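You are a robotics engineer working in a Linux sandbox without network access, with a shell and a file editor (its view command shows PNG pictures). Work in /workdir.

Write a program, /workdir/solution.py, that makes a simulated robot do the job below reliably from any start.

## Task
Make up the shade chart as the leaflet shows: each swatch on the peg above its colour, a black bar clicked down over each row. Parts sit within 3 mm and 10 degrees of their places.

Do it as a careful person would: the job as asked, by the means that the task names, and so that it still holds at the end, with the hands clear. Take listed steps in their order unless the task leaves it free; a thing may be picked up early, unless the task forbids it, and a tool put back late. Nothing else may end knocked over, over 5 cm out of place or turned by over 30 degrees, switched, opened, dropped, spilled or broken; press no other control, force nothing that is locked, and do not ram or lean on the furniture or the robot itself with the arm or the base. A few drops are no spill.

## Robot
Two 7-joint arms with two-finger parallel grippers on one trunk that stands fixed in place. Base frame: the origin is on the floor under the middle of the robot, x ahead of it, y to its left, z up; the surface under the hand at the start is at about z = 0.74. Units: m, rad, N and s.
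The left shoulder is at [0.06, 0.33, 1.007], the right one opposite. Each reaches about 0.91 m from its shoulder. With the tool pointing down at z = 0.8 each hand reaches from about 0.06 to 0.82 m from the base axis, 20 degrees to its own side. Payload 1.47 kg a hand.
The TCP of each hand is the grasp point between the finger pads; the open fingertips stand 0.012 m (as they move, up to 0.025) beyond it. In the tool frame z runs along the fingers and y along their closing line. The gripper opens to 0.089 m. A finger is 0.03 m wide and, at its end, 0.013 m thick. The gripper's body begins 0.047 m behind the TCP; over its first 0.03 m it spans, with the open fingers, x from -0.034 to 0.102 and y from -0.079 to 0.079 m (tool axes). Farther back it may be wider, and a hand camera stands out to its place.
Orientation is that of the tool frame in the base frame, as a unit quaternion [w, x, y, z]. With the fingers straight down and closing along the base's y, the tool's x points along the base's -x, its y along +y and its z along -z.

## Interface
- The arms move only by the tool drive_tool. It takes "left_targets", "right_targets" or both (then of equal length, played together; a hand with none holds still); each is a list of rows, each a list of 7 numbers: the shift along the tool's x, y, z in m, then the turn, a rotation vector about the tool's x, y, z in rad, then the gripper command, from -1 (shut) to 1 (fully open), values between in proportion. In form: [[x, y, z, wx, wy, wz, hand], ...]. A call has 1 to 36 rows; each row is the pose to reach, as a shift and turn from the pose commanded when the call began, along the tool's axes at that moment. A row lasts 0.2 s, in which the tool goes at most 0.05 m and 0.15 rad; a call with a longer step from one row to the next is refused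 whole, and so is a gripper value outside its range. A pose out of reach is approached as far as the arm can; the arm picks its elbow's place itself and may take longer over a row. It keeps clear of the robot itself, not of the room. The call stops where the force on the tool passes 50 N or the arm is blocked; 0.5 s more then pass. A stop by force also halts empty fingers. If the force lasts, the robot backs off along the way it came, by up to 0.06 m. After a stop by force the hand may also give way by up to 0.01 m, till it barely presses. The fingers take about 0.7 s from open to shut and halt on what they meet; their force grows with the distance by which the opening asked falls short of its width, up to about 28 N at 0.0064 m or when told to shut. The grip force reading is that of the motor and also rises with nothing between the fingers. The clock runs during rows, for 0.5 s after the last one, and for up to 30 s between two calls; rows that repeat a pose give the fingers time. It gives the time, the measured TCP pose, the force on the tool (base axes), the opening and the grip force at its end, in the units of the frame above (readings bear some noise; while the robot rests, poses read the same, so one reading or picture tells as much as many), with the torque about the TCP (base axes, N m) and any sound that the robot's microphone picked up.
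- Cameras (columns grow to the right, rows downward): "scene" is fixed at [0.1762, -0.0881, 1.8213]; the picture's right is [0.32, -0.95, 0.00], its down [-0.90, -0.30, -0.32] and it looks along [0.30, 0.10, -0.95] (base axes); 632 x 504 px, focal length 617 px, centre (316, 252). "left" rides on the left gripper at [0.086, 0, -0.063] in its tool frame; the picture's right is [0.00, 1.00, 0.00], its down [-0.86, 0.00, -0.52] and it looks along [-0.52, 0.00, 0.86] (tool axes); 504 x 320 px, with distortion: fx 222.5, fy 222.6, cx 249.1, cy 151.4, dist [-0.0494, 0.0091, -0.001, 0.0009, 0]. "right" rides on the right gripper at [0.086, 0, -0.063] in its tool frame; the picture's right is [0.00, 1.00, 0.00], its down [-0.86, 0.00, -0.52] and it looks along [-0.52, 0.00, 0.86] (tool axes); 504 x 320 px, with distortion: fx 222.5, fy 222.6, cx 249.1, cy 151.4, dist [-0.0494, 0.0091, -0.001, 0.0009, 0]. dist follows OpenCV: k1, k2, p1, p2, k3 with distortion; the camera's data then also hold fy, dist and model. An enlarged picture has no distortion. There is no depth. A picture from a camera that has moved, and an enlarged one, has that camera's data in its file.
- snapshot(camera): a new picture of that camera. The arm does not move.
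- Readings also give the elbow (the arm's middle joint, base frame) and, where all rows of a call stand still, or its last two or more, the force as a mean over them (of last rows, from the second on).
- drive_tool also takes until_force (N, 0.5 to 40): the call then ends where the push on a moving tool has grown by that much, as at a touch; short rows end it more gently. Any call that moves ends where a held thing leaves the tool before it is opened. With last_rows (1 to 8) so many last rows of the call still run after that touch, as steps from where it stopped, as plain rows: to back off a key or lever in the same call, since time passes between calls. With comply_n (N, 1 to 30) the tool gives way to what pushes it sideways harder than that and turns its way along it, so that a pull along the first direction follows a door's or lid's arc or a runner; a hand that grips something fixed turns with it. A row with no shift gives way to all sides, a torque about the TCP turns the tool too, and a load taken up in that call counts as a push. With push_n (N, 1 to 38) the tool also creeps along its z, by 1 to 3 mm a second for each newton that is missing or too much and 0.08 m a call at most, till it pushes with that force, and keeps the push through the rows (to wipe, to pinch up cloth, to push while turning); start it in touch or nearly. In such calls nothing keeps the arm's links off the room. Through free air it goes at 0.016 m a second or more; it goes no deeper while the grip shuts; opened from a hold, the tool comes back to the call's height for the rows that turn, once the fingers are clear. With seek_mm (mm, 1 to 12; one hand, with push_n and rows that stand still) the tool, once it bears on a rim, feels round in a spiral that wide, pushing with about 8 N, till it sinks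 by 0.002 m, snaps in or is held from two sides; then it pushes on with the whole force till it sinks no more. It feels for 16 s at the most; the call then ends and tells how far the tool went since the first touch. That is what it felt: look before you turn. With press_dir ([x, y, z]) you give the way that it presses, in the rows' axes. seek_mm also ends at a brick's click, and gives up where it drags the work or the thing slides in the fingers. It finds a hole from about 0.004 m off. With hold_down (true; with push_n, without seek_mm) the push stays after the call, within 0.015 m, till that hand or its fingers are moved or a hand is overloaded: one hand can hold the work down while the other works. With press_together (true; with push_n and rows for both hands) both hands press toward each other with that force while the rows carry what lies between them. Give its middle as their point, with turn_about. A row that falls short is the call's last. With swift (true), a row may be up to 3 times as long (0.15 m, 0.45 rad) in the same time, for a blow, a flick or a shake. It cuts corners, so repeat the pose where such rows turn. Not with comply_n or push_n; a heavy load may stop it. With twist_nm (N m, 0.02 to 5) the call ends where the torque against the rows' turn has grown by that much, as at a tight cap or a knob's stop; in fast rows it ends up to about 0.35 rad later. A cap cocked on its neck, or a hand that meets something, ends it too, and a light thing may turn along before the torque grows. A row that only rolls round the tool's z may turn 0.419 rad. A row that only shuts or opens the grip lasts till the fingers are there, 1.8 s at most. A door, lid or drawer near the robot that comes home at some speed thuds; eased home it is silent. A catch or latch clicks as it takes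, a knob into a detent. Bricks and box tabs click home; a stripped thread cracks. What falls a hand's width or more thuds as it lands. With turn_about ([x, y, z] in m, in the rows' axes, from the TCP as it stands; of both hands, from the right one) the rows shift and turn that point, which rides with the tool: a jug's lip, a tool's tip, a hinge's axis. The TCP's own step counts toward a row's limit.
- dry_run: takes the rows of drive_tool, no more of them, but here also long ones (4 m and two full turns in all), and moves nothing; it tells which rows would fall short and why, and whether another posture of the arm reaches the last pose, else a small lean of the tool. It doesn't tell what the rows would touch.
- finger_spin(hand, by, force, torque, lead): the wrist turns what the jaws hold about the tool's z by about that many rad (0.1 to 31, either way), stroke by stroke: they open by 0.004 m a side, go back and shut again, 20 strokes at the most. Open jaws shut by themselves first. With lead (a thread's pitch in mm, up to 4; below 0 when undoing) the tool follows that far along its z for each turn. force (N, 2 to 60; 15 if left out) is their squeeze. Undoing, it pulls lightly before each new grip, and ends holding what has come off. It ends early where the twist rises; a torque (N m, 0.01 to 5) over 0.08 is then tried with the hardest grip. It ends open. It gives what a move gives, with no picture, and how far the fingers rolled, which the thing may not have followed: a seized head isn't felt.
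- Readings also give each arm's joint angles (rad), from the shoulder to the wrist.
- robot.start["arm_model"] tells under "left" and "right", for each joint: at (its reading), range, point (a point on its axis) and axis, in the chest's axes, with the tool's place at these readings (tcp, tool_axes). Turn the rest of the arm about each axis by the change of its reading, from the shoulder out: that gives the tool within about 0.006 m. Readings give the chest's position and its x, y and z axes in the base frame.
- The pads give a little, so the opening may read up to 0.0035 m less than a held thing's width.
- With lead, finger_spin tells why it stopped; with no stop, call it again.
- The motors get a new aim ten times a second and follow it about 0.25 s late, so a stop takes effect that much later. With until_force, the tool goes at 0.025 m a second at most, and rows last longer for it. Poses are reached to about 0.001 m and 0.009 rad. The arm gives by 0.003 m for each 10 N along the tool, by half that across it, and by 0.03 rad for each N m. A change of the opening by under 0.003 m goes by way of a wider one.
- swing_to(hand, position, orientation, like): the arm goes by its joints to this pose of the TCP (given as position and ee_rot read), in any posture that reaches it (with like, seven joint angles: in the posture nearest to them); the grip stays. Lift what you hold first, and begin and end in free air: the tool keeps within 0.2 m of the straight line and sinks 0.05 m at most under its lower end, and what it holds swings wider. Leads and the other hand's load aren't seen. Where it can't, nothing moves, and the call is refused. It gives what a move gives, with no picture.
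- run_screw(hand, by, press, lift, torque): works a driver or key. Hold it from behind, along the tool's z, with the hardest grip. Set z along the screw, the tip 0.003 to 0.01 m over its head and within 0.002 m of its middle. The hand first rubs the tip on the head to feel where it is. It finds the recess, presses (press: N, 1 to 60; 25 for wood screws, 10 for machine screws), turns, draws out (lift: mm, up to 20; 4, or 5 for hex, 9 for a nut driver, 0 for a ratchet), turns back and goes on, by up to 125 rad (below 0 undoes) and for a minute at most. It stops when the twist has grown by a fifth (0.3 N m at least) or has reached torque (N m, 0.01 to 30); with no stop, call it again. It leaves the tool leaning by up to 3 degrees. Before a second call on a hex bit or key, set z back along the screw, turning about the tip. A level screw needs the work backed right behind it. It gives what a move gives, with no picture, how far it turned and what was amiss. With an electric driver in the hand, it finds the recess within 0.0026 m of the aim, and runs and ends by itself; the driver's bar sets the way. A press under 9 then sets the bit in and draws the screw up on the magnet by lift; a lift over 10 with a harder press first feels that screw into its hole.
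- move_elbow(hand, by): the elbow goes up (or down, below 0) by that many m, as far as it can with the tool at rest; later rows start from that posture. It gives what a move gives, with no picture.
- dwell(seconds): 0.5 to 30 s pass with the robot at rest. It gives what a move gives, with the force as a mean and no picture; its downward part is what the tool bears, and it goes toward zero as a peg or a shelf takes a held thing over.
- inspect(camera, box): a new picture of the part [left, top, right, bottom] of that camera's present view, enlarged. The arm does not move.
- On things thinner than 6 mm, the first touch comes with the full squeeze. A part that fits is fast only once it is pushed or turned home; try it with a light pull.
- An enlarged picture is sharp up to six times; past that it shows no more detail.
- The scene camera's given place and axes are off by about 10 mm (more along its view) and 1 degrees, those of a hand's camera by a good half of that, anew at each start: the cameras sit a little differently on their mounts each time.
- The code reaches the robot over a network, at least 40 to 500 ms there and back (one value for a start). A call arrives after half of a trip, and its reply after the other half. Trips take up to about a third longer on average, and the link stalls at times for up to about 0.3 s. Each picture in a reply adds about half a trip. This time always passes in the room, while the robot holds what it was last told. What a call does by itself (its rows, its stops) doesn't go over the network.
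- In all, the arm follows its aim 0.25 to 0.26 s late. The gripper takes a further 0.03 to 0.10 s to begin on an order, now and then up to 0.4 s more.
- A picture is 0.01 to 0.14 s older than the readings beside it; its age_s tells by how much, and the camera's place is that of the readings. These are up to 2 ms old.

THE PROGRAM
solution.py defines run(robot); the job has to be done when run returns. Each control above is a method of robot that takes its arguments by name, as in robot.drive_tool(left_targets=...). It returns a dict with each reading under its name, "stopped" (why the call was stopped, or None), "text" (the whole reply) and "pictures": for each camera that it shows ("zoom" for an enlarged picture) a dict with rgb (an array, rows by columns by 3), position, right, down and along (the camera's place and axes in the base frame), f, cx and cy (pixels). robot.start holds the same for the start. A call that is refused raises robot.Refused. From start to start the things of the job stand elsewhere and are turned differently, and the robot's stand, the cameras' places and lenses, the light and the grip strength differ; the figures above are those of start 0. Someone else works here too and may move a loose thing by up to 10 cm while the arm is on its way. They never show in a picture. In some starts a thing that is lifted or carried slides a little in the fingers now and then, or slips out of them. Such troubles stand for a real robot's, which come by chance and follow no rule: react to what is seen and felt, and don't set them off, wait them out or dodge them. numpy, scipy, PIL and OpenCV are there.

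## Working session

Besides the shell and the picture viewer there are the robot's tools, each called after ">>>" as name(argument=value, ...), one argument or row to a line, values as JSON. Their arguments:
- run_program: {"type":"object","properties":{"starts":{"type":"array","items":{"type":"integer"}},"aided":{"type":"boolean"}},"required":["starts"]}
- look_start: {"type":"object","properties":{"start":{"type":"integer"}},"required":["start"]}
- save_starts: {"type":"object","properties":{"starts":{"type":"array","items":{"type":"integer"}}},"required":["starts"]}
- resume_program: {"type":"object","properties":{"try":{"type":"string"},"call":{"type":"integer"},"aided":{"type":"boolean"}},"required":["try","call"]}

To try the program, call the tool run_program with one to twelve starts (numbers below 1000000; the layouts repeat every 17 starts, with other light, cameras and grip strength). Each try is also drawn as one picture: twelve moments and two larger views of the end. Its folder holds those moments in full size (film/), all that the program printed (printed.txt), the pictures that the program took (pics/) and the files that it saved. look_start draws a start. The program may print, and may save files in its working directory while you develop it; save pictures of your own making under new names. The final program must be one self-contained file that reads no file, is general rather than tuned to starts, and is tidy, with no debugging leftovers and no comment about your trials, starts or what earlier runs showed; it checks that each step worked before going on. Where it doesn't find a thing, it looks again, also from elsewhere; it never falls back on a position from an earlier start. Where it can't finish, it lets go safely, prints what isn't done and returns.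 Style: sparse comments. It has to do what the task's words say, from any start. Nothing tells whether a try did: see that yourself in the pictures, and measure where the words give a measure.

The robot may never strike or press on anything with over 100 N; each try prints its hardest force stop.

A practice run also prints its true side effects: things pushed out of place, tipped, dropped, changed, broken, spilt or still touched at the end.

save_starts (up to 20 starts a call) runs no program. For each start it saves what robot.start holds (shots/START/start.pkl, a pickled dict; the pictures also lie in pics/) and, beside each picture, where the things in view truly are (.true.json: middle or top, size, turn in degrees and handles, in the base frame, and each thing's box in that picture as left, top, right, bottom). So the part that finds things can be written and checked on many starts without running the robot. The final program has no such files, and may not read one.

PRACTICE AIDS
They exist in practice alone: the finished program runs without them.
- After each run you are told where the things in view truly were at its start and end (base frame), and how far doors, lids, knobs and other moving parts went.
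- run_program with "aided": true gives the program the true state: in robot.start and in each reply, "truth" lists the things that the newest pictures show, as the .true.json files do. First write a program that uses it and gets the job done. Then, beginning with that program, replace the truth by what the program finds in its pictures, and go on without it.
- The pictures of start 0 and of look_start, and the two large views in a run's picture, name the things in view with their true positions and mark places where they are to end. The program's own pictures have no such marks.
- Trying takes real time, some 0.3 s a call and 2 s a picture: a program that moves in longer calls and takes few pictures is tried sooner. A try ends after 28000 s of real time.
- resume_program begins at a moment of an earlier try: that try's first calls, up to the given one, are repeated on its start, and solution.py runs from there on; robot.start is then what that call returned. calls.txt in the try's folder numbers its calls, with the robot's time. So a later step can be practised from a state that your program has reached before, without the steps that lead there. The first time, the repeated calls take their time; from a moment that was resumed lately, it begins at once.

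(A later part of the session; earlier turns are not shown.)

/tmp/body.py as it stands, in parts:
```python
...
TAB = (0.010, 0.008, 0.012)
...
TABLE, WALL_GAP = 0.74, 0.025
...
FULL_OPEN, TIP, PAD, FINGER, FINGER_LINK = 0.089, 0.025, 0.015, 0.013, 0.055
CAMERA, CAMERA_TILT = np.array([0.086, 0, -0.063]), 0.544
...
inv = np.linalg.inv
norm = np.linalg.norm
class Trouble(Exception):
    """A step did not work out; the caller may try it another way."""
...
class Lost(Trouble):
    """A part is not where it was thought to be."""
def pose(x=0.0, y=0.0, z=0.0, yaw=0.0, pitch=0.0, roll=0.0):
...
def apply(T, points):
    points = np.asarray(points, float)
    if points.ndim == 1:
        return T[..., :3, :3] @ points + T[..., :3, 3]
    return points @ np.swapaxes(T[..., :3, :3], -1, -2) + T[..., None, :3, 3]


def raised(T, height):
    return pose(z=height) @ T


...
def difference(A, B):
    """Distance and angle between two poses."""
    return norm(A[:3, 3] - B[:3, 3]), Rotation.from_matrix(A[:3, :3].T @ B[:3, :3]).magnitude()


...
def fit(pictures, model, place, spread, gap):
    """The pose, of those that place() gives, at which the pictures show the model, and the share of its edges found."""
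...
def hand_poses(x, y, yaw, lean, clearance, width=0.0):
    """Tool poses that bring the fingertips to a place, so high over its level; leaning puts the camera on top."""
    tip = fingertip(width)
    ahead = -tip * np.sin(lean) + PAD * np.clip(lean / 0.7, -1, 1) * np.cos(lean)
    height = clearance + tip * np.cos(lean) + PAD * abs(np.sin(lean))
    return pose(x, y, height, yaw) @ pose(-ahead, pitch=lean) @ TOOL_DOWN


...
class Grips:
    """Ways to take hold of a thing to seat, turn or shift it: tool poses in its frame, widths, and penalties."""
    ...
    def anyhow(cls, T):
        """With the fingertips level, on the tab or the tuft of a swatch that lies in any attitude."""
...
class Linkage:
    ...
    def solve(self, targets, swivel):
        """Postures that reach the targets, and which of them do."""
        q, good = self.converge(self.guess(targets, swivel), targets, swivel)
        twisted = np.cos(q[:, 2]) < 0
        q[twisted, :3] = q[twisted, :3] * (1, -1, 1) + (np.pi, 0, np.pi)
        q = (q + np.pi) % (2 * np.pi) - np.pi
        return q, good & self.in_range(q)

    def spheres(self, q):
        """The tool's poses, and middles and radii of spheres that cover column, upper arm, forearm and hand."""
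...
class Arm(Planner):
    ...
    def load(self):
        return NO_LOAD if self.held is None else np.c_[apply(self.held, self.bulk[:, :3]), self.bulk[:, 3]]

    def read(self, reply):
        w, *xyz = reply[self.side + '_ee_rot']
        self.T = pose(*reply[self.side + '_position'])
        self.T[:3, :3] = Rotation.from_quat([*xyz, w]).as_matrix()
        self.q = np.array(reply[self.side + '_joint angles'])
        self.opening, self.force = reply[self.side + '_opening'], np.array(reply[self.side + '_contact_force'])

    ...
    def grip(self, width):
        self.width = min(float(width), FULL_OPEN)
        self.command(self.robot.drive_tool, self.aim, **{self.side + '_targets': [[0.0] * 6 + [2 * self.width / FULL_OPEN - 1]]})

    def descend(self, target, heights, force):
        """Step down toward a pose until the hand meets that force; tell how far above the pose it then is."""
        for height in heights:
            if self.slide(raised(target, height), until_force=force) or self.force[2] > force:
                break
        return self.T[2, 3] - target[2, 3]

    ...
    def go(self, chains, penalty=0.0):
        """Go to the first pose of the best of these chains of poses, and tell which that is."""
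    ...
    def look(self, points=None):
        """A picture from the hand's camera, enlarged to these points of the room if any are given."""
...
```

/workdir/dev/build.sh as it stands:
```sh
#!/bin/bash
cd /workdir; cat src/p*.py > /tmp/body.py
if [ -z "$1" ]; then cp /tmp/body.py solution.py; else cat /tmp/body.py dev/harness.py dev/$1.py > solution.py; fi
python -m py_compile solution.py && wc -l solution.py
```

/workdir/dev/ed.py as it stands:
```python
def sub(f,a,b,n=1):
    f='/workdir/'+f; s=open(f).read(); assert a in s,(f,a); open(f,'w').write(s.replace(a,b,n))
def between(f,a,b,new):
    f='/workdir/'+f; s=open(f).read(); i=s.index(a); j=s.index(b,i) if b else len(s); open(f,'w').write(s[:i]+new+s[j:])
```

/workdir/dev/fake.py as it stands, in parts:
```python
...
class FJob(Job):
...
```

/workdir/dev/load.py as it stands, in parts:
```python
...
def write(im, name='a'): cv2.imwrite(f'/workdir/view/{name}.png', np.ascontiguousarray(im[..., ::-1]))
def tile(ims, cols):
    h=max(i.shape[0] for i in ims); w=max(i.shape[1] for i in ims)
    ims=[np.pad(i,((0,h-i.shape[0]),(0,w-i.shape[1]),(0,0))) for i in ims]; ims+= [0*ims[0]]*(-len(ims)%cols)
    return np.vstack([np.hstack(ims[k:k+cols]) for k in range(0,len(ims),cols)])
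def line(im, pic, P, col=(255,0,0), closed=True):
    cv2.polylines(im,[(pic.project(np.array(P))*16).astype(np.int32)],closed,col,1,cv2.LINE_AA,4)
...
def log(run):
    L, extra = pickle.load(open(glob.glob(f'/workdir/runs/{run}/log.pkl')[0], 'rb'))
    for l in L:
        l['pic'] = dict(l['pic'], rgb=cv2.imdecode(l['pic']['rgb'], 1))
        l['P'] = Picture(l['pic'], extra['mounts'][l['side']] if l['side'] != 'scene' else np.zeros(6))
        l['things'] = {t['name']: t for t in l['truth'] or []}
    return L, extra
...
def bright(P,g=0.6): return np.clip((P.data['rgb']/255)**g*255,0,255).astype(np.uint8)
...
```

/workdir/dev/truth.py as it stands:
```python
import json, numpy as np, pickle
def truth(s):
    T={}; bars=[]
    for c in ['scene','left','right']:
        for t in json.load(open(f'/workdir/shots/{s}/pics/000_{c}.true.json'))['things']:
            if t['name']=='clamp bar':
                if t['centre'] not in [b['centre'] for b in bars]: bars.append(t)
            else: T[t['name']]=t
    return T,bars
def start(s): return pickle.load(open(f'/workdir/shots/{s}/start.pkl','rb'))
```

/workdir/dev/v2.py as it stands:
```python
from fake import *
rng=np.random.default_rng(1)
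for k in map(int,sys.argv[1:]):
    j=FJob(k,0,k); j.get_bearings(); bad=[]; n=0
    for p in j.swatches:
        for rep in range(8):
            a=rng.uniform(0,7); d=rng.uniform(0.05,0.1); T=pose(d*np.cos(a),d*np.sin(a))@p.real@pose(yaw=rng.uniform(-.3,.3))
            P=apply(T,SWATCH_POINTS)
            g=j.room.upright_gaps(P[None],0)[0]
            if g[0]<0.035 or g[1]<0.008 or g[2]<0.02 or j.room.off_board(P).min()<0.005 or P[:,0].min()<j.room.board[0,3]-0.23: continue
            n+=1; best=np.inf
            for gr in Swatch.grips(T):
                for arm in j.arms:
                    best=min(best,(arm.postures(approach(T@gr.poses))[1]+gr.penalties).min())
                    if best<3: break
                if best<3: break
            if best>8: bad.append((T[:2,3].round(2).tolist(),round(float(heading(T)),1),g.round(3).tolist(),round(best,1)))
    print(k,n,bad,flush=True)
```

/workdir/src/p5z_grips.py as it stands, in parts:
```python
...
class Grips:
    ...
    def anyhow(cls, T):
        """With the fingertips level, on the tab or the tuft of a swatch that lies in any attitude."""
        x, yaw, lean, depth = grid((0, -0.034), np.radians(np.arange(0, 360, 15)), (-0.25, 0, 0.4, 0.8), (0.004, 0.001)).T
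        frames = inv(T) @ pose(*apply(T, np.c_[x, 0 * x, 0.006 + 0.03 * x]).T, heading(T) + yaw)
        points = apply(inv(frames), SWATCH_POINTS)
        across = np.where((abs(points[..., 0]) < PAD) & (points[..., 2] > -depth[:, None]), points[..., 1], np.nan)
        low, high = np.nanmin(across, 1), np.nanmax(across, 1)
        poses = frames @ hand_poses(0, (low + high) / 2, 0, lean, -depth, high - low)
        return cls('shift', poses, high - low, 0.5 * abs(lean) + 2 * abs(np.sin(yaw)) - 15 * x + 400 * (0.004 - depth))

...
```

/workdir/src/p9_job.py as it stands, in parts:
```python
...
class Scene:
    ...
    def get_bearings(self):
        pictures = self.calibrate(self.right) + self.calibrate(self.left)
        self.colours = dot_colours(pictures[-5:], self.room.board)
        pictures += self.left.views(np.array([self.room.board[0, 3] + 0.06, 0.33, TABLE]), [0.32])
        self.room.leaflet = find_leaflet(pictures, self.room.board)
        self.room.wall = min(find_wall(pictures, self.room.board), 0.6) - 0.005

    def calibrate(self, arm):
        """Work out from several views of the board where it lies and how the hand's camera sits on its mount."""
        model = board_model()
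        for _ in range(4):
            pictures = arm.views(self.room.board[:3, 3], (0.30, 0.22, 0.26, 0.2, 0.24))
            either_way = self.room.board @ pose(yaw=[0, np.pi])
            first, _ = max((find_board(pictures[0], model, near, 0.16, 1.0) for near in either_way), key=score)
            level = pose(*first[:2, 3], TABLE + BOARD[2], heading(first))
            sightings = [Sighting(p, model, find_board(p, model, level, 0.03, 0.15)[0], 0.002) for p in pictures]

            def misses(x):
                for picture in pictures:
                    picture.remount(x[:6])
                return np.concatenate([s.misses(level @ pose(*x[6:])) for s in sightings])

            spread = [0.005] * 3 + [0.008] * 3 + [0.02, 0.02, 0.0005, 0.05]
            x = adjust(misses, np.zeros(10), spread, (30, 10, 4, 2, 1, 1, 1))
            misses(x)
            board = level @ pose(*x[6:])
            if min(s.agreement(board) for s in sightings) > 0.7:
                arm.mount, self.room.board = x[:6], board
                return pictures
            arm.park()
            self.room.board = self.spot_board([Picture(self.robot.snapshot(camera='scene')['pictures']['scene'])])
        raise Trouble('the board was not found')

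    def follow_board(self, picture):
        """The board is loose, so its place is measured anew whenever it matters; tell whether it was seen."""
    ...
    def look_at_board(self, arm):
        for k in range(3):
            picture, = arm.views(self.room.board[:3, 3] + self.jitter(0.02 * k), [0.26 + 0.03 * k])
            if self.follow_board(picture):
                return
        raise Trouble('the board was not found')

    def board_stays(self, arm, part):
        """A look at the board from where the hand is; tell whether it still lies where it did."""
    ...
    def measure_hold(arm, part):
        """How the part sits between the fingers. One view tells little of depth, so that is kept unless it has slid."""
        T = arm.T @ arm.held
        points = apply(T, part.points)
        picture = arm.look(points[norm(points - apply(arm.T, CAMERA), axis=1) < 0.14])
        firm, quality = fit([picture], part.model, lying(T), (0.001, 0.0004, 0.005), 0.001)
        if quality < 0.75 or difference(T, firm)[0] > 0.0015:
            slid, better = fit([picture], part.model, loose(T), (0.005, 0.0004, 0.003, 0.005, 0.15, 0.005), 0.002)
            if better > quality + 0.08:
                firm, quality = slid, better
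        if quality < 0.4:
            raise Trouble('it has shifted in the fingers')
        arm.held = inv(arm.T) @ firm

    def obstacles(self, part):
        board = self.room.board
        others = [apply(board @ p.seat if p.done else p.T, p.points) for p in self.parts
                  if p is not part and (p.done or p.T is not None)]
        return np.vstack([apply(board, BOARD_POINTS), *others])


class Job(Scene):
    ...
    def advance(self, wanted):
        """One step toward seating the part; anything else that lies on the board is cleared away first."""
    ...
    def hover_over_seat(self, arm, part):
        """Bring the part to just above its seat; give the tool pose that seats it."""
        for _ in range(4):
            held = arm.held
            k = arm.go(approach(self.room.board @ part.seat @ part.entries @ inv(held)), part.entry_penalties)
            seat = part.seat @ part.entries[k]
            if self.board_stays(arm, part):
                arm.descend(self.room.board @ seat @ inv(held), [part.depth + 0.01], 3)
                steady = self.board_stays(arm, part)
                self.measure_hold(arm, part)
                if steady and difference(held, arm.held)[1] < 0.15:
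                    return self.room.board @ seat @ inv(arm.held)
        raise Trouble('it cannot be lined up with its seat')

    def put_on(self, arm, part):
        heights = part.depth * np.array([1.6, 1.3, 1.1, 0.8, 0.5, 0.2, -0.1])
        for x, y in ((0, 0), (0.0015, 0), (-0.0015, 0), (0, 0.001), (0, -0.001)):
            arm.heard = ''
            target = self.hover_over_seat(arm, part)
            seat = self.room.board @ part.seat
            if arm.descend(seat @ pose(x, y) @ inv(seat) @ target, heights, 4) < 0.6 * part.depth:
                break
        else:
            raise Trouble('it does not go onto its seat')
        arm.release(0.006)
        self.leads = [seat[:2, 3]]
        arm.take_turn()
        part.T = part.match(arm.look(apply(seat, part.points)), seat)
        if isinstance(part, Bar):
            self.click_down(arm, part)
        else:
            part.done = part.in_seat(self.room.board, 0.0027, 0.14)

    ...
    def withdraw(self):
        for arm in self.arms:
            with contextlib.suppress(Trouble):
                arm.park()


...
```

```bash
python3 - <<'E'
import pickle,glob,numpy as np
np.set_printoptions(precision=2,suppress=True,linewidth=220,threshold=100000)
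R=np.vstack([pickle.load(open(f,'rb')) for f in glob.glob('/tmp/v5_*.pkl')]); R=R[R[:,2]==0]
for side in (-1,1):
    S=R[R[:,3]==side]; print(side,len(S),'firm x,z',S[:,5:7].mean(0),S[:,5:7].std(0),'noz',S[:,13:16].mean(0),S[:,13:16].std(0),'tilt',S[:,4].mean())
    for s in np.unique(S[:,0]): U=S[S[:,0]==s]; print('    ',s,len(U),U[:,13:15].mean(0),U[:,13:15].std(0))
B=np.vstack([pickle.load(open(f,'rb')) for f in glob.glob('/tmp/v4_*.pkl')])
for side in (-1,1):
    S=B[B[:,3]==side]; print('board',side,S[:,4:6].mean(0),S[:,4:6].std(0), 'rel',(S[:,19:21]-S[:,4:6]).mean(0),np.median(S[:,19:21]-S[:,4:6],0))
E
```

```text
-1 105 firm x,z [-0.78  0.22] [0.9  0.97] noz [-0.62 -0.1   0.64] [0.73 0.72 1.08] tilt 1.0
     1.0 13 [-0.1  -0.27] [0.77 0.66]
     2.0 24 [-0.54 -0.02] [0.59 0.6 ]
     3.0 11 [-0.26 -0.07] [0.43 0.65]
     4.0 9 [-1.62  0.22] [0.44 0.48]
     6.0 12 [-0.48 -0.87] [0.49 0.58]
     8.0 10 [-0.7  -0.32] [0.52 0.33]
     9.0 11 [-0.78  0.27] [0.53 0.55]
     10.0 15 [-0.78  0.18] [0.91 0.93]
1 42 firm x,z [ 0.18 -0.51] [0.62 0.85] noz [ 0.2  -0.48 -0.01] [0.64 0.62 1.06] tilt 1.0238095238095237
     1.0 2 [ 0.99 -0.36] [0.17 0.07]
     2.0 3 [ 0.32 -0.97] [0.25 0.11]
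     3.0 2 [ 0.47 -0.73] [0.01 0.07]
     4.0 5 [-0.61  0.01] [0.57 0.53]
     6.0 9 [ 0.28 -0.96] [0.74 0.61]
     8.0 4 [ 0.31 -0.84] [0.31 0.1 ]
     9.0 6 [ 0.8  -0.25] [0.32 0.45]
     10.0 11 [-0.1  -0.15] [0.4  0.58]
board -1 [-0.25 -0.36] [0.6  0.62] rel [-0.49  0.19] [-0.5  0.2]
board 1 [ 0.07 -0.54] [0.54 0.34] rel [0.52 0.41] [-0.07  0.39]
```

```bash
cd /workdir/dev && export OPENBLAS_NUM_THREADS=1 && python - <<'E'
from ed import *
f='src/p9_job.py'
between(f,'''        """How the part sits between the fingers.''','''    def obstacles(self, part):''','''        """How the part sits between the fingers. One view tells little of depth, so that is kept unless nothing fits."""
        T, pivot = arm.T @ arm.held, arm.T @ pose(z=TIP - 0.005)
        points = apply(T, part.points)
        picture = arm.look(points[norm(points - apply(arm.T, CAMERA), axis=1) < 0.14])

        def shifted(x, y, yaw, pitch, z=0):
            return pivot @ pose(x, y, z, yaw, pitch) @ inv(pivot) @ T

        found, quality = fit([picture], part.model, shifted, (0.0015, 0.0004, 0.005, 0.04), 0.0015)
        if quality < 0.62:
            slid, better = fit([picture], part.model, shifted, (0.004, 0.0004, 0.005, 0.15, 0.0025), 0.002)
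            if better > quality + 0.12:
                found, quality = slid, better
        if quality < 0.4:
            raise Trouble('it has shifted in the fingers')
        arm.held = inv(arm.T) @ found

''')
sub(f,'''        if self.follow_board(picture):
            return difference(before, self.room.board)[0] < 0.008
        self.look_at_board(arm)
''','''        if self.follow_board(picture) and difference(before, self.room.board)[0] < 0.008:
            return True
        self.room.board = before
        self.look_at_board(arm)
''')
sub(f,'''        for _ in range(4):
            held = arm.held
''','''        for attempt in range(4):
            held = arm.held
''')
sub(f,"steady = self.board_stays(arm, part)","steady = attempt > 0 or self.board_stays(arm, part)")
sub(f,'''        for x, y in ((0, 0), (0.0015, 0), (-0.0015, 0), (0, 0.001), (0, -0.001)):
''','''        for x, y in ((-0.0004, 0), (-0.0016, 0), (0.001, 0), (-0.0004, 0.0008), (-0.0004, -0.0008)):
''')
sub(f,'''            if arm.descend(seat @ pose(x, y) @ inv(seat) @ target, heights, 4) < 0.6 * part.depth:
                break
''','''            height = arm.descend(seat @ pose(x, y) @ inv(seat) @ target, heights, 4)
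            if height < 0.6 * part.depth:
                break
            if 0.001 < height - part.depth < 0.004:
                # It met the peg early, so it hangs that much lower in the fingers.
                arm.held = inv(arm.T) @ raised(arm.T @ arm.held, part.depth - height)
''')
sub('src/p5z_grips.py',"(-0.25, 0, 0.4, 0.8), (0.004, 0.001)","(-0.25, 0, 0.4, 0.8, 1.15), (0.004, 0.001)")
E
(python v2.py 6 8 9 > /tmp/a.txt & python v2.py 10 13 > /tmp/b.txt; wait); cat /tmp/a.txt /tmp/b.txt
```

```text
6 72 []
8 74 [([0.96, 0.23], -2.1, [0.237, 0.078, 0.131], inf), ([0.94, 0.17], -2.5, [0.305, 0.021, 0.138], inf), ([0.97, 0.25], -2.1, [0.213, 0.104, 0.116], inf), ([0.97, 0.24], -2.3, [0.226, 0.096, 0.111], inf), ([0.95, 0.37], 2.9, [0.137, 0.21, 0.117], inf)]
9 78 [([1.02, 0.37], 0.2, [0.117, 0.096, 0.127], inf), ([1.01, 0.36], 0.2, [0.135, 0.077, 0.137], inf), ([1.01, 0.33], 0.3, [0.157, 0.048, 0.134], inf)]
10 82 [([0.97, 0.32], 1.5, [0.226, 0.061, 0.143], inf), ([0.96, 0.36], 1.9, [0.186, 0.1, 0.134], inf)]
13 79 [([0.99, 0.25], -2.0, [0.199, 0.04, 0.084], inf), ([0.95, 0.3], -2.3, [0.157, 0.092, 0.116], inf)]
```

```bash
cd /workdir/dev && cat > e10.py <<'E'
def experiment(robot):
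    job = Job(robot); job.get_bearings(); rng = np.random.default_rng(int(abs(robot.start['left_position'][0]) * 1e4))
    plan = {'swatch 1': 'flip', 'swatch 2': 'drop', 'swatch 3': 'flip', 'swatch 4': 'drop', 'bar 1': 'drop'}
    def behind(T):
        lean = np.array([1.0, 1.1, 1.2, 1.3])
        return Grips('turn', hand_poses(-0.003, 0, 0, lean, 0.003), 2 * TAB[1], 5 * (1.3 - lean)), Grips.anyhow(T)
    real_put, real_down = job.put_on, job.set_down
    def put_on(arm, part):
        if plan.get(part.name) == 'drop':
            del plan[part.name]
            at = job.room.board @ pose(rng.uniform(-0.08, 0.12), rng.uniform(-0.08, 0.08), rng.uniform(0.06, 0.1), np.linspace(0, 6, 12), 0, rng.uniform(-0.5, 0.5))
            arm.go((at @ inv(arm.held))[:, None], rng.uniform(0, 1, 12))
            arm.held = None; arm.grip(0.05); arm.width = 0
            raise Lost('dropped on purpose')
        real_put(arm, part)
    def set_down(arm, part):
        place = real_down(arm, part)
        if plan.get(part.name) == 'flip' and abs(part.attitude[2, 2]) < 0.9:
            del plan[part.name], part.grips
        return place
    job.put_on, job.set_down = put_on, set_down
    for part in job.swatches[:4] + job.bars[:1]:
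        if plan[part.name] == 'flip': part.grips = behind
        while not part.done and part.effort < 24:
            for p in job.parts[:job.parts.index(part)]:
                if not p.done and p in job.swatches[:4]: job.advance(p); break
            else: job.advance(part)
    job.withdraw()
E
./build.sh e10
```

```text
1616 solution.py
```

>>> run_program(
  starts=[1,14],
  aided=true,
)

```text
start 1: the program ran to its end; ended at 1462 s after 781 calls; force stops 0; side effects: none; picture: runs/022_start1/film.png
truly, at the start (base frame, m): shade board middle [0.658, -0.024, 0.759], turned 90.0 degrees; black swatch middle [0.498, 0.409, 0.746], turned 69.0 degrees; brown swatch middle [0.642, 0.236, 0.746], turned -16.0 degrees; beige swatch middle [0.775, 0.15, 0.746], turned -108.0 degrees; white swatch middle [0.508, 0.3, 0.746], turned -167.0 degrees; red swatch middle [0.631, 0.309, 0.746], turned 103.0 degrees; orange swatch middle [0.619, 0.4, 0.746], turned 5.0 degrees; yellow swatch middle [0.757, 0.234, 0.746], turned 138.0 degrees; pink swatch middle [0.694, 0.444, 0.746], turned -115.0 degrees; purple swatch middle [0.476, 0.15, 0.746], turned 6.0 degrees; blue swatch middle [0.567, 0.441, 0.746], turned -178.0 degrees; green swatch middle [0.77, 0.379, 0.746], turned -5.0 degrees; grey swatch middle [0.557, 0.164, 0.746], turned -124.0 degrees; clamp bar middle [0.58, -0.191, 0.754], turned 4.0 degrees; clamp bar middle [0.582, -0.233, 0.754], turned 4.0 degrees; clamp bar middle [0.672, -0.338, 0.744], turned -23.0 degrees
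truly, at the end (base frame, m): shade board middle [0.658, -0.024, 0.759], turned 90.0 degrees; black swatch middle [0.577, -0.092, 0.76], turned 89.0 degrees; brown swatch middle [0.577, -0.047, 0.76], turned 90.0 degrees; beige swatch middle [0.577, 0.0, 0.76], turned 90.0 degrees; white swatch middle [0.578, 0.045, 0.76], turned 89.0 degrees; red swatch middle [0.572, 0.243, 0.746], turned 78.0 degrees; orange swatch middle [0.619, 0.4, 0.746], turned 5.0 degrees; yellow swatch middle [0.757, 0.234, 0.746], turned 138.0 degrees; pink swatch middle [0.694, 0.444, 0.746], turned -115.0 degrees; purple swatch middle [0.476, 0.15, 0.746], turned 6.0 degrees; blue swatch middle [0.567, 0.441, 0.746], turned -178.0 degrees; green swatch middle [0.77, 0.379, 0.746], turned -5.0 degrees; grey swatch middle [0.557, 0.164, 0.746], turned -124.0 degrees; clamp bar middle [0.581, -0.192, 0.754], turned 3.0 degrees; clamp bar middle [0.554, -0.023, 0.771], turned 90.0 degrees; clamp bar middle [0.672, -0.338, 0.744], turned -23.0 degrees
t 1461.5 cpu 543 calls 781 pics 206 effort 9 5 11 5 0 0 0 0 0 0 0 0 6 0 0 1shift 1turn 1turn 3shift 3turn 3turn ['219:handle:dropped on purpose', '449:hover_over_seat:it slipped out of the fingers', '513:handle:the left arm cannot get there', '679:handle:dropped on purpose']

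start 14: the program ran to its end; ended at 1825 s after 750 calls; force stops 0; side effects: none; picture: runs/022_start14/film.png
truly, at the start (base frame, m): shade board middle [0.418, -0.085, 0.759], turned -90.0 degrees; black swatch middle [0.212, 0.136, 0.746], turned 152.0 degrees; brown swatch middle [0.486, 0.179, 0.746], turned -98.0 degrees; beige swatch middle [0.693, 0.176, 0.746], turned 112.0 degrees; white swatch middle [0.556, 0.167, 0.746], turned 2.0 degrees; red swatch middle [0.235, 0.389, 0.746], turned -105.0 degrees; orange swatch middle [0.476, 0.381, 0.746], turned 18.0 degrees; yellow swatch middle [0.351, 0.375, 0.746], turned -41.0 degrees; pink swatch middle [0.388, 0.19, 0.746], turned -97.0 degrees; purple swatch middle [0.294, 0.165, 0.746], turned 10.0 degrees; blue swatch middle [0.379, 0.094, 0.746], turned 65.0 degrees; green swatch middle [0.473, 0.099, 0.746], turned -156.0 degrees; grey swatch middle [0.445, 0.273, 0.746], turned -146.0 degrees; clamp bar middle [0.458, -0.266, 0.754], turned -8.0 degrees; clamp bar middle [0.3, -0.42, 0.744], turned 10.0 degrees; clamp bar middle [0.316, -0.313, 0.754], turned 1.0 degrees
truly, at the end (base frame, m): shade board middle [0.418, -0.085, 0.759], turned -90.0 degrees; black swatch middle [0.499, -0.015, 0.76], turned -90.0 degrees; brown swatch middle [0.498, -0.061, 0.76], turned -91.0 degrees; beige swatch middle [0.498, -0.108, 0.76], turned -90.0 degrees; white swatch middle [0.498, -0.154, 0.76], turned -91.0 degrees; red swatch middle [0.235, 0.389, 0.746], turned -105.0 degrees; orange swatch middle [0.476, 0.381, 0.746], turned 18.0 degrees; yellow swatch middle [0.351, 0.375, 0.746], turned -41.0 degrees; pink swatch middle [0.388, 0.19, 0.746], turned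 -97.0 degrees; purple swatch middle [0.294, 0.165, 0.746], turned 10.0 degrees; blue swatch middle [0.379, 0.094, 0.746], turned 65.0 degrees; green swatch middle [0.473, 0.099, 0.746], turned -156.0 degrees; grey swatch middle [0.446, 0.275, 0.746], turned -144.0 degrees; clamp bar middle [0.458, -0.266, 0.754], turned -8.0 degrees; clamp bar middle [0.522, -0.085, 0.771], turned 90.0 degrees; clamp bar middle [0.316, -0.313, 0.754], turned 1.0 degrees
t 1824.5 cpu 479 calls 750 pics 192 effort 6 7 15 5 0 0 0 0 0 0 0 0 6 0 0 1turn 1turn 2turn 3shift 3turn 3turn ['179:handle:dropped on purpose', '342:pick_up:something is in the way of the fingers', '381:pick_up:something is in the way of the fingers', '558:handle:dropped on purpose', '649:handle:dropped on purpose']
```

```bash
cd /workdir/runs/022_start14 && grep -v "match<review\|follow_board\|fit examine\|\] review\|--- done False\|survey leads" debug.txt | cut -c1-165 | sed -n 4,140p
```

```text
[28 p10] === swatch 1 effort 0 t=87.5
[43 p17] surveyed swatch 1:[0.201 0.116 0.74 ] swatch 2:[0.508 0.175 0.74 ] swatch 3:[0.671 0.168 0.74 ] swatch 4:[0.555 0.191 0.74 ] swatch 5:[0.257 0.383 0.74 ] sw
[43 p17] === swatch 1 effort 1 t=137.5
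[43 p17] handle swatch 1 to_seat True at [0.2009 0.1159 0.74  ] up [0. 0. 1.]
[43 p17] chose left turn least penalty 0.0
[45 p18]   fit match<pick_up q 0.98 shift [-0.1 -0.  -0.2] [-0.  -0.7  0.1] true black d [0.3 0.5 0.5] yaw -0.4 tilt 0
[50 p18]   descend pick_up to -0.6 F [ 0.5  0.1 -0.8] off [-0.7 -0. ] 
[51 p18] picked left turn opening 0.0162 held [-18.7   0.   23.5] lean 69 cam side -0.4
[51 p18] set_down
[66 p18]   descend set_down to -1.2 F [ 0.3 -0.4  0.7] off [-0.4  0.9] 
[69 p18] === swatch 1 effort 2 t=186.6
[87 p26] surveyed swatch 1:[0.602 0.193 0.752] swatch 2:[0.509 0.176 0.74 ] swatch 3:[0.671 0.168 0.74 ] swatch 4:[0.555 0.19  0.74 ] swatch 5:[0.257 0.383 0.74 ] sw
[87 p26] === swatch 1 effort 3 t=241.8
[87 p26] handle swatch 1 to_seat True at [0.6022 0.1932 0.752 ] up [ 0.  0. -1.]
[93 p29] examined swatch 1 at [0.6021 0.193  0.7529] up [ 0.1026  0.0032 -0.9947] done False true black d [0.1 0.5 0.6] yaw 179.9 tilt 172
[93 p29] chose left turn least penalty 0.0
[94 p29] NOTE swing_to ['swing', 'travel', 'go'] ['the left wrist leant on something, up to 13 N'] 
[95 p30]   fit match<pick_up q 0.98 shift [-0.4  0.1  0. ] [ 0.  -0.1  0. ] true black d [0.5 0.4 0.5] yaw 179.9 tilt 172
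[96 p30] NOTE drive_tool ['grip', 'pick_up', 'handle'] ['the left wrist leant on something, up to 11 N'] 
[97 p30] NOTE drive_tool ['slide', 'descend', 'pick_up'] ['the left wrist leant on something, up to 7 N'] 
[100 p30]   descend pick_up to 0.5 F [ 0.3 -0.8  0.4] off [ 0.7 -0.1] 
[101 p30] picked left turn opening 0.0162 held [-8.1 -0.  19.1] lean 63 cam side -0.4
[101 p30] set_down
[103 p30] NOTE drive_tool ['slide', 'rise', 'go'] ['the left wrist leant on something, up to 7 N'] 
[104 p30] NOTE swing_to ['swing', 'travel', 'go'] ['the left wrist leant on something, up to 11 N'] 
[113 p30]   descend set_down to 1.0 F [-0.2 -0.2  0.6] off [ 0.2 -0.6] 
[116 p30] === swatch 1 effort 4 t=299.1
[134 p38] surveyed swatch 1:[0.521 0.228 0.74 ] swatch 2:[0.508 0.176 0.74 ] swatch 3:[0.671 0.168 0.74 ] swatch 4:[0.555 0.191 0.74 ] swatch 5:[0.257 0.383 0.74 ] s
[134 p38] === swatch 1 effort 5 t=355.0
[134 p38] handle swatch 1 to_seat True at [0.5211 0.2276 0.74  ] up [0. 0. 1.]
[140 p41] examined swatch 1 at [0.5211 0.2275 0.7391] up [0.0075 0.0008 1.    ] done False true black d [-0.2  1.1  1.1] yaw -0.2 tilt 0
[140 p41] chose left seat least penalty 0.0
[142 p42]   fit match<pick_up q 0.89 shift [-0.5  0.3  0.5] [0.1 0.3 0.3] true black d [0.2 0.9 0.4] yaw -0.4 tilt 0
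[147 p42]   descend pick_up to 0.3 F [-0.1  0.1  0.6] off [-0.8 -0.1] 
[148 p42] picked left seat opening 0.016 held [ 3.   0.  27.5] lean 1 cam side -1.0
[148 p42] put_on
[148 p42] hover_over_seat
[153 p43]   descend hover_over_seat to 20.0 F [ 0.3 -0.2  0.6] off [-0.3 -0.2] 
[155 p45]   fit measure_hold<hover_over_seat q 0.80 shift [-1.   0.5 -0. ] [ 0.  -0.2  0.2] true black d [1.2 0.  0.3] yaw -0.4 tilt 0
[162 p45]   descend put_on to -0.2 F [-0.2 -0.5  2.8] off [ 0.2 -0.3] 
[167 p46]   fit match<put_on q 0.96 shift [ 0.2 -0.4  0.4] [0.2 0.3 0.5] true black d [ 1.1 -0.3 -0.3] yaw -0.6 tilt 0
[167 p46] --- done True
[167 p46] === swatch 2 effort 0 t=421.0
[167 p46] handle swatch 2 to_seat True at [0.5084 0.1759 0.74  ] up [0. 0. 1.]
[167 p46] chose left seat least penalty 0.0
[169 p47]   fit match<pick_up q 0.94 shift [-0.4 -0.1  0.4] [ 0.1 -0.  -0.1] true brown d [ 0.8  0.2 -0.3] yaw -0.4 tilt 0
[174 p47]   descend pick_up to 0.4 F [0.3 0.8 0.1] off [ 0.4 -0.5] 
[175 p47] picked left seat opening 0.0161 held [ 2.8  0.  27.4] lean 0 cam side -1.0
[179 p47] NOTE drive_tool ['grip', 'put_on', 'handle'] ['heard: thud'] 
[179 p47] TROUBLE in handle Lost dropped on purpose
[179 p47] let_go
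[180 p47] === swatch 2 effort 3 t=450.5
[199 p56] surveyed swatch 2:[ 0.482 -0.09   0.766] swatch 3:[0.671 0.168 0.74 ] swatch 4:[0.555 0.191 0.74 ] swatch 5:[0.257 0.383 0.74 ] swatch 6:[0.469 0.403 0.74 
[199 p56] === swatch 2 effort 4 t=504.1
[199 p56] handle swatch 2 to_seat True at [ 0.4821 -0.09    0.766 ] up [ 0.  0. -1.]
[205 p59] examined swatch 2 at [ 0.482  -0.0898  0.7668] up [ 0.104  -0.0121 -0.9945] done False true brown d [ 0.5 -0.5  0.5] yaw 179.7 tilt 172
[205 p59] chose right turn least penalty 0.6
[211 p60]   fit match<pick_up q 0.95 shift [-0.8 -1.1  0. ] [ 0.  -0.2  0.3] true brown d [1.4 0.8 0.5] yaw -180.0 tilt 172
[216 p60]   descend pick_up to -0.1 F [-0.3 -0.6  0. ] off [-0.3  0.3] 
[217 p60] picked right turn opening 0.016 held [-7.6 -0.  18.9] lean 63 cam side -0.4
[217 p60] set_down
[228 p60]   descend set_down to -0.1 F [ 0.2  0.1 -0.1] off [0.3 1.1] 
[231 p60] === swatch 2 effort 5 t=579.2
[251 p69] surveyed swatch 2:[0.504 0.255 0.74 ] swatch 3:[0.671 0.168 0.74 ] swatch 4:[0.555 0.191 0.74 ] swatch 5:[0.257 0.383 0.74 ] swatch 6:[0.469 0.404 0.74 ] s
[251 p69] === swatch 2 effort 6 t=644.1
[251 p69] handle swatch 2 to_seat True at [0.5039 0.2549 0.74  ] up [0. 0. 1.]
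[257 p72] examined swatch 2 at [0.5036 0.2552 0.739 ] up [ 0.0137 -0.0174  0.9998] done False true brown d [-0.6  0.3  1.4] yaw -0.1 tilt 0
[257 p72] chose left seat least penalty 0.0
[259 p73]   fit match<pick_up q 0.92 shift [-0.4  0.2  0.5] [0.1 0.3 0.1] true brown d [-0.3  0.2  0.7] yaw -0.2 tilt 0
[264 p73]   descend pick_up to -0.0 F [ 0.2  0.8 -0.4] off [1.1 0.2] heard: thud
[265 p73] picked left seat opening 0.0165 held [ 2.3  0.  27. ] lean 1 cam side -1.0
[265 p73] put_on
[265 p73] hover_over_seat
[270 p74]   descend hover_over_seat to 21.3 F [-0.3 -0.7 -0.7] off [ 0.2 -0.7] 
[272 p76]   fit measure_hold<hover_over_seat q 0.82 shift [-1.3  0.1  0. ] [-0.   0.5  0.3] true brown d [ 1.2 -0.3  0.7] yaw -0.3 tilt 1
[279 p76]   descend put_on to -0.2 F [0.6 0.4 0.9] off [ 0.1 -0.2] 
[284 p77]   fit match<put_on q 0.94 shift [-0.4 -0.1  0.4] [0.2 0.3 0.2] true brown d [ 0.9  0.4 -0.4] yaw -0.2 tilt 0
[284 p77] --- done True
[284 p77] === swatch 3 effort 0 t=705.8
[284 p77] handle swatch 3 to_seat True at [0.671  0.1681 0.74  ] up [0. 0. 1.]
[284 p77] chose left shift least penalty 7.0
[287 p78]   fit match<pick_up q 0.95 shift [ 0.2  0.1 -0.2] [-0.2 -0.2  3.9] true beige d [-0.6  0.9  0.3] yaw -0.4 tilt 0
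[292 p78]   descend pick_up to 0.7 F [-0.7  0.6  0.7] off [0.9 0.2] 
[293 p78] picked left shift opening 0.025 held [-16.3   5.   26.3] lean 46 cam side 0.5
[293 p78] set_down
[301 p78]   descend set_down to -1.1 F [0.4 0.5 0.4] off [0.1 0.4] 
[304 p78] === swatch 3 effort 1 t=743.1
[324 p87] surveyed swatch 3:[0.56  0.237 0.74 ] swatch 4:[0.555 0.19  0.74 ] swatch 5:[0.257 0.383 0.74 ] swatch 6:[0.469 0.404 0.74 ] swatch 7:[0.366 0.392 0.74 ] s
[324 p87] === swatch 3 effort 2 t=800.7
[324 p87] handle swatch 3 to_seat True at [0.5597 0.2371 0.74  ] up [0. 0. 1.]
[329 p89] NOTE swing_to ['swing', 'travel', 'go'] ['the left wrist leant on something, up to 30 N'] 
[330 p90] examined swatch 3 at [0.5596 0.2368 0.7393] up [ 0.0163 -0.0067  0.9998] done False true beige d [-0.3  0.9  1.1] yaw -0.4 tilt 0
[330 p90] chose right turn least penalty 0.5
[331 p90] NOTE drive_tool ['slide', 'rise', 'go'] ['the left wrist leant on something, up to 37 N'] 
[332 p90] NOTE drive_tool ['slide', 'rise', 'go'] ['the left wrist leant on something, up to 46 N', 'stopped in row 2 (left hand): the arm was blocked (hand on somet
[333 p90] NOTE swing_to ['swing', 'travel', 'go'] ['the left wrist leant on something, up to 7 N'] 
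[338 p91]   fit match<pick_up q 0.88 shift [-1.9 -0.4 -0. ] [-0.1 -0.1 -0.2] true beige d [1.6 1.2 1.1] yaw -0.2 tilt 0
[342 p91]   descend pick_up to 5.6 F [0.8 0.9 0.2] off [-0.3  0.4] 
[342 p91] TROUBLE in pick_up Trouble something is in the way of the fingers
[342 p91] let_go
[342 p91] === swatch 3 effort 5 t=847.8
[364 p100] surveyed swatch 3:[0.562 0.235 0.745] swatch 4:[0.555 0.191 0.74 ] swatch 5:[0.257 0.383 0.74 ] swatch 6:[0.469 0.403 0.74 ] swatch 7:[0.366 0.392 0.74 ] 
[364 p100] === swatch 3 effort 6 t=913.7
[364 p100] handle swatch 3 to_seat True at [0.5623 0.2351 0.7454] up [-0.062  -0.0137  0.998 ]
[369 p102] NOTE swing_to ['swing', 'travel', 'go'] ['the left wrist leant on something, up to 26 N'] 
[370 p103] examined swatch 3 at [0.5597 0.2369 0.7396] up [ 0.017  -0.0149  0.9997] done False true beige d [-0.2  0.8  0.8] yaw -0.1 tilt 0
[370 p103] chose right turn least penalty 2.5
[371 p103] NOTE swing_to ['swing', 'travel', 'go'] ['the left wrist leant on something, up to 24 N'] 
[376 p104]   fit match<pick_up q 0.88 shift [-1.7 -0.7 -0.1] [-0.2 -0.2  0.3] true beige d [1.6 1.6 1. ] yaw -0.4 tilt 0
[381 p104]   descend pick_up to 5.0 F [0.6 0.1 0.5] off [ 1.1 -0. ] 
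[381 p104] TROUBLE in pick_up Trouble something is in the way of the fingers
[381 p104] let_go
[381 p104] === swatch 3 effort 9 t=957.5
[403 p113] surveyed swatch 3:[0.562 0.235 0.746] swatch 4:[0.555 0.191 0.74 ] swatch 5:[0.257 0.383 0.74 ] swatch 6:[0.469 0.403 0.74 ] swatch 7:[0.366 0.392 0.74 ] 
[403 p113] === swatch 3 effort 10 t=1020.9
[403 p113] handle swatch 3 to_seat True at [0.5624 0.2345 0.746 ] up [-0.0591 -0.0017  0.9982]
[408 p115] NOTE swing_to ['swing', 'travel', 'go'] ['the left wrist leant on something, up to 28 N'] 
[409 p116] examined swatch 3 at [0.5597 0.2369 0.7392] up [ 0.0151 -0.008   0.9999] done False true beige d [-0.2  0.9  1.1] yaw -0.2 tilt 0
[409 p116] chose right turn least penalty 4.5
[410 p116] NOTE swing_to ['swing', 'travel', 'go'] ['the left wrist leant on something, up to 28 N'] 
[415 p117]   fit match<pick_up q 0.92 shift [-1.9 -0.6 -0.1] [-0.3 -0.3  0.2] true beige d [1.8 1.5 1.4] yaw -0.5 tilt 0
[420 p117]   descend pick_up to -0.0 F [ 0.1  0.  -0.2] off [-0.5 -0. ] 
[421 p117] picked right turn opening 0.0163 held [-19.2   0.   23.6] lean 68 cam side -0.4
[421 p117] set_down
[435 p117]   descend set_down to -1.2 F [ 0.6 -0.3 -0.4] off [-0.2  0.3] 
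[438 p117] === swatch 3 effort 11 t=1097.3
[458 p126] surveyed swatch 3:[0.519 0.09  0.752] swatch 4:[0.555 0.191 0.74 ] swatch 5:[0.257 0.383 0.74 ] swatch 6:[0.469 0.404 0.74 ] swatch 7:[0.366 0.392 0.74 ] 
[458 p126] === swatch 3 effort 12 t=1157.2
[458 p126] handle swatch 3 to_seat True at [0.5192 0.0902 0.752 ] up [ 0.  0. -1.]
[464 p129] examined swatch 3 at [0.519  0.0901 0.7529] up [ 0.1059 -0.001  -0.9944] done False true beige d [-0.7  0.   0.4] yaw 179.5 tilt 172
[464 p129] chose right turn least penalty 1.2
[471 p130]   fit match<pick_up q 0.90 shift [-1.5  0.8  0.1] [-0.   0.   0.2] true beige d [ 0.8 -0.6  0.3] yaw 179.7 tilt 172
[476 p130]   descend pick_up to -0.4 F [-0.4 -0.2 -0.3] off [0.  0.3] 
[477 p130] picked right turn opening 0.0162 held [-7.8 -0.  18. ] lean 57 cam side -0.5
[477 p130] set_down
[489 p130]   descend set_down to 0.3 F [ 0.8  0.3 -0.3] off [ 0.2 -0. ] 
[492 p130] === swatch 3 effort 13 t=1234.1
```

```bash
cd /workdir/runs && grep -h "wall" 022_start14/debug.txt 022_start1/debug.txt 011_start14/debug.txt 009_start14/debug.txt; grep -c "leant" */debug.txt | grep -v ":0"; grep "leant\|TROUBLE" 022_start1/debug.txt | cut -c1-200; cd ../dev; export OPENBLAS_NUM_THREADS=1; sed -n 329,333p ../runs/022_start14/calls.txt | cut -c1-400; python - <<'E'
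exec(open('/workdir/dev/load.py').read())
R=pickle.load(open('rooms.pkl','rb')); print({k:round(float(v[1]),3) for k,v in R.items()})
L,e=log('022_start14'); print(e['room']['wall'])
P=L[10]['P']; im=bright(P)
for y,c in ((e['room']['wall']+0.005-WALL_GAP,(255,0,0)),): line(im,P,[(x,y,TABLE) for x in np.linspace(0.2,0.8,30)],c,False)
write(tile([im,bright(L[90]['P']),bright(L[30]['P'])],2))
for k in (30,90,103): print(L[k]['T'][:3].round(2))
E
```

```text
[28 p10] wall 0.500 leaflet [ 0.6205 -0.1006  0.74  ] 0.03
[24 p10] wall 0.544 leaflet [0.877  0.0156 0.74  ] 0.18
[28 p10] wall 0.500 leaflet [ 0.6213 -0.1009  0.74  ] 0.04
010_start0/debug.txt:1
017_start5/debug.txt:1
022_start14/debug.txt:13
[219 p60] TROUBLE in handle Lost dropped on purpose
[449 p122] TROUBLE in hover_over_seat Lost it slipped out of the fingers
[513 p140] TROUBLE in handle NoWay the left arm cannot get there
[679 p187] TROUBLE in handle Lost dropped on purpose
329 817.1 s swing_to
330 817.6 s inspect
331 820.8 s drive_tool
332 822.2 s drive_tool
333 827.5 s swing_to
{0: 0.479, 1: 0.523, 2: 0.543, 3: 0.601, 4: 0.509, 5: 0.477, 6: 0.551, 7: 0.553, 8: 0.515, 9: 0.501, 10: 0.557, 11: 0.495, 12: 0.493, 13: 0.503, 14: 0.495, 15: 0.495, 16: 0.501}
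0.5000000000000001
[[ 0.04 -1.    0.09  0.6 ]
 [-0.46 -0.1  -0.88  0.23]
 [ 0.89 -0.   -0.46  0.82]]
[[ 0.36 -0.88  0.31  0.54]
 [-0.67 -0.48 -0.57  0.31]
 [ 0.65 -0.01 -0.76  0.81]]
[[ 0.36 -0.88  0.31  0.54]
 [-0.67 -0.48 -0.57  0.31]
 [ 0.65 -0.01 -0.76  0.81]]grep: 009_start14/debug.txt: No such file or directory
```

View /workdir/runs/022_start14/film.png

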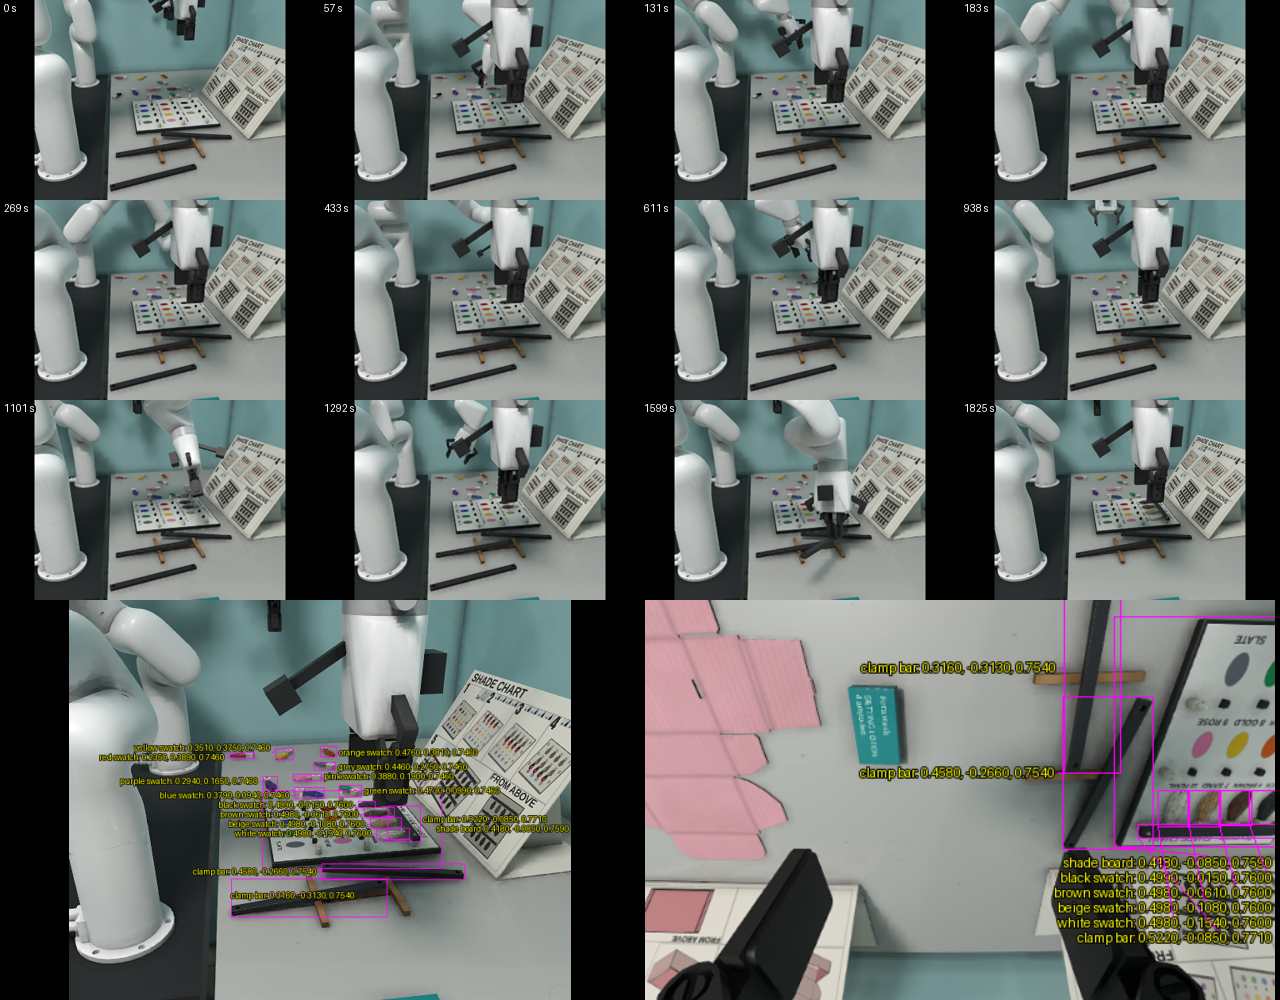

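```bash
cd /workdir/dev; export OPENBLAS_NUM_THREADS=1; grep -B1 -A1 "leant" ../runs/010_start0/debug.txt ../runs/017_start5/debug.txt | cut -c1-220; cat > v6.py <<'E'
from fake import *
L,e=log('022_start14')
j=FJob(14,0,14); j.room.wall=e['room']['wall']; j.get_bearings(); a=j.left
for k,l in enumerate(L):
    if l['side']!='left': continue
    for sw in a.SWIVELS:
        q,g=a.linkage.solve(l['T'][None],np.array([sw]))
        tool,m,r=a.linkage.spheres(q); y=m[0,:,1]+r
        if g[0] and y.max()>0.47 and y.argmax()>6: print(k,l['stack'][1:3],sw,q[0].round(2),'max y',y.max().round(3),'sphere',y.argmax(),m[0,y.argmax()],'ys',y[7:12].round(3),y[-1].round(3))
E
python v6.py
```

```text
../runs/010_start0/debug.txt-[183 p49] NOTE drive_tool ['slide', 'rise', 'go'] ["left joints allow a turn about the tool's z of: [3.142, -4.712]"] 
../runs/010_start0/debug.txt:[184 p49] NOTE drive_tool ['slide', 'rise', 'go'] ["left joints allow a turn about the tool's z of: [2.967, -3.665]", 'the left forearm leant on something, up to 57 N', 'stopped in row 3 (lef
../runs/010_start0/debug.txt-[187 p50]   fit follow_board<hover_over_seat q 0.82 shift [ 0.6 -0.3  0. ] [ 0.   0.  -0.1] true shade d [0.  1.2 0. ] yaw 0.3 tilt 0
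--
../runs/017_start5/debug.txt-[98 p28]   fit measure<pick_up q 1.00 shift [ 0.4  0.3 -0.3] [ 0.  -0.5 -0. ] true black d [-0.8  0.9  0.5] yaw -1.6 tilt 0
../runs/017_start5/debug.txt:[100 p28] NOTE drive_tool ['slide', 'descend', 'pick_up'] ['the left forearm leant on something, up to 30 N', 'stopped in row 3 (left hand): the arm was blocked (forearm on something outside)
../runs/017_start5/debug.txt-[100 p28]   descend pick_up to 27.8 F [ 0.9  0.1 -0.2] off [ -0.3 -11.4] 
30 ['pick_up', 'handle'] 0.3 [ 0.22  0.69 -0.49  1.87  1.41  1.47 -2.52] max y 0.483 sphere 9 [0.4741 0.4328 0.9503] ys [0.396 0.447 0.483 0.469 0.416] 0.414
30 ['pick_up', 'handle'] 0.1 [-0.05  0.63 -0.17  1.88  1.28  1.32 -2.49] max y 0.484 sphere 9 [0.4734 0.4341 0.9476] ys [0.424 0.46  0.484 0.47  0.416] 0.414
30 ['pick_up', 'handle'] 0.55 [ 0.48  0.83 -0.84  1.86  1.59  1.69 -2.53] max y 0.482 sphere 9 [0.4744 0.4323 0.9514] ys [0.361 0.43  0.482 0.469 0.416] 0.414
```

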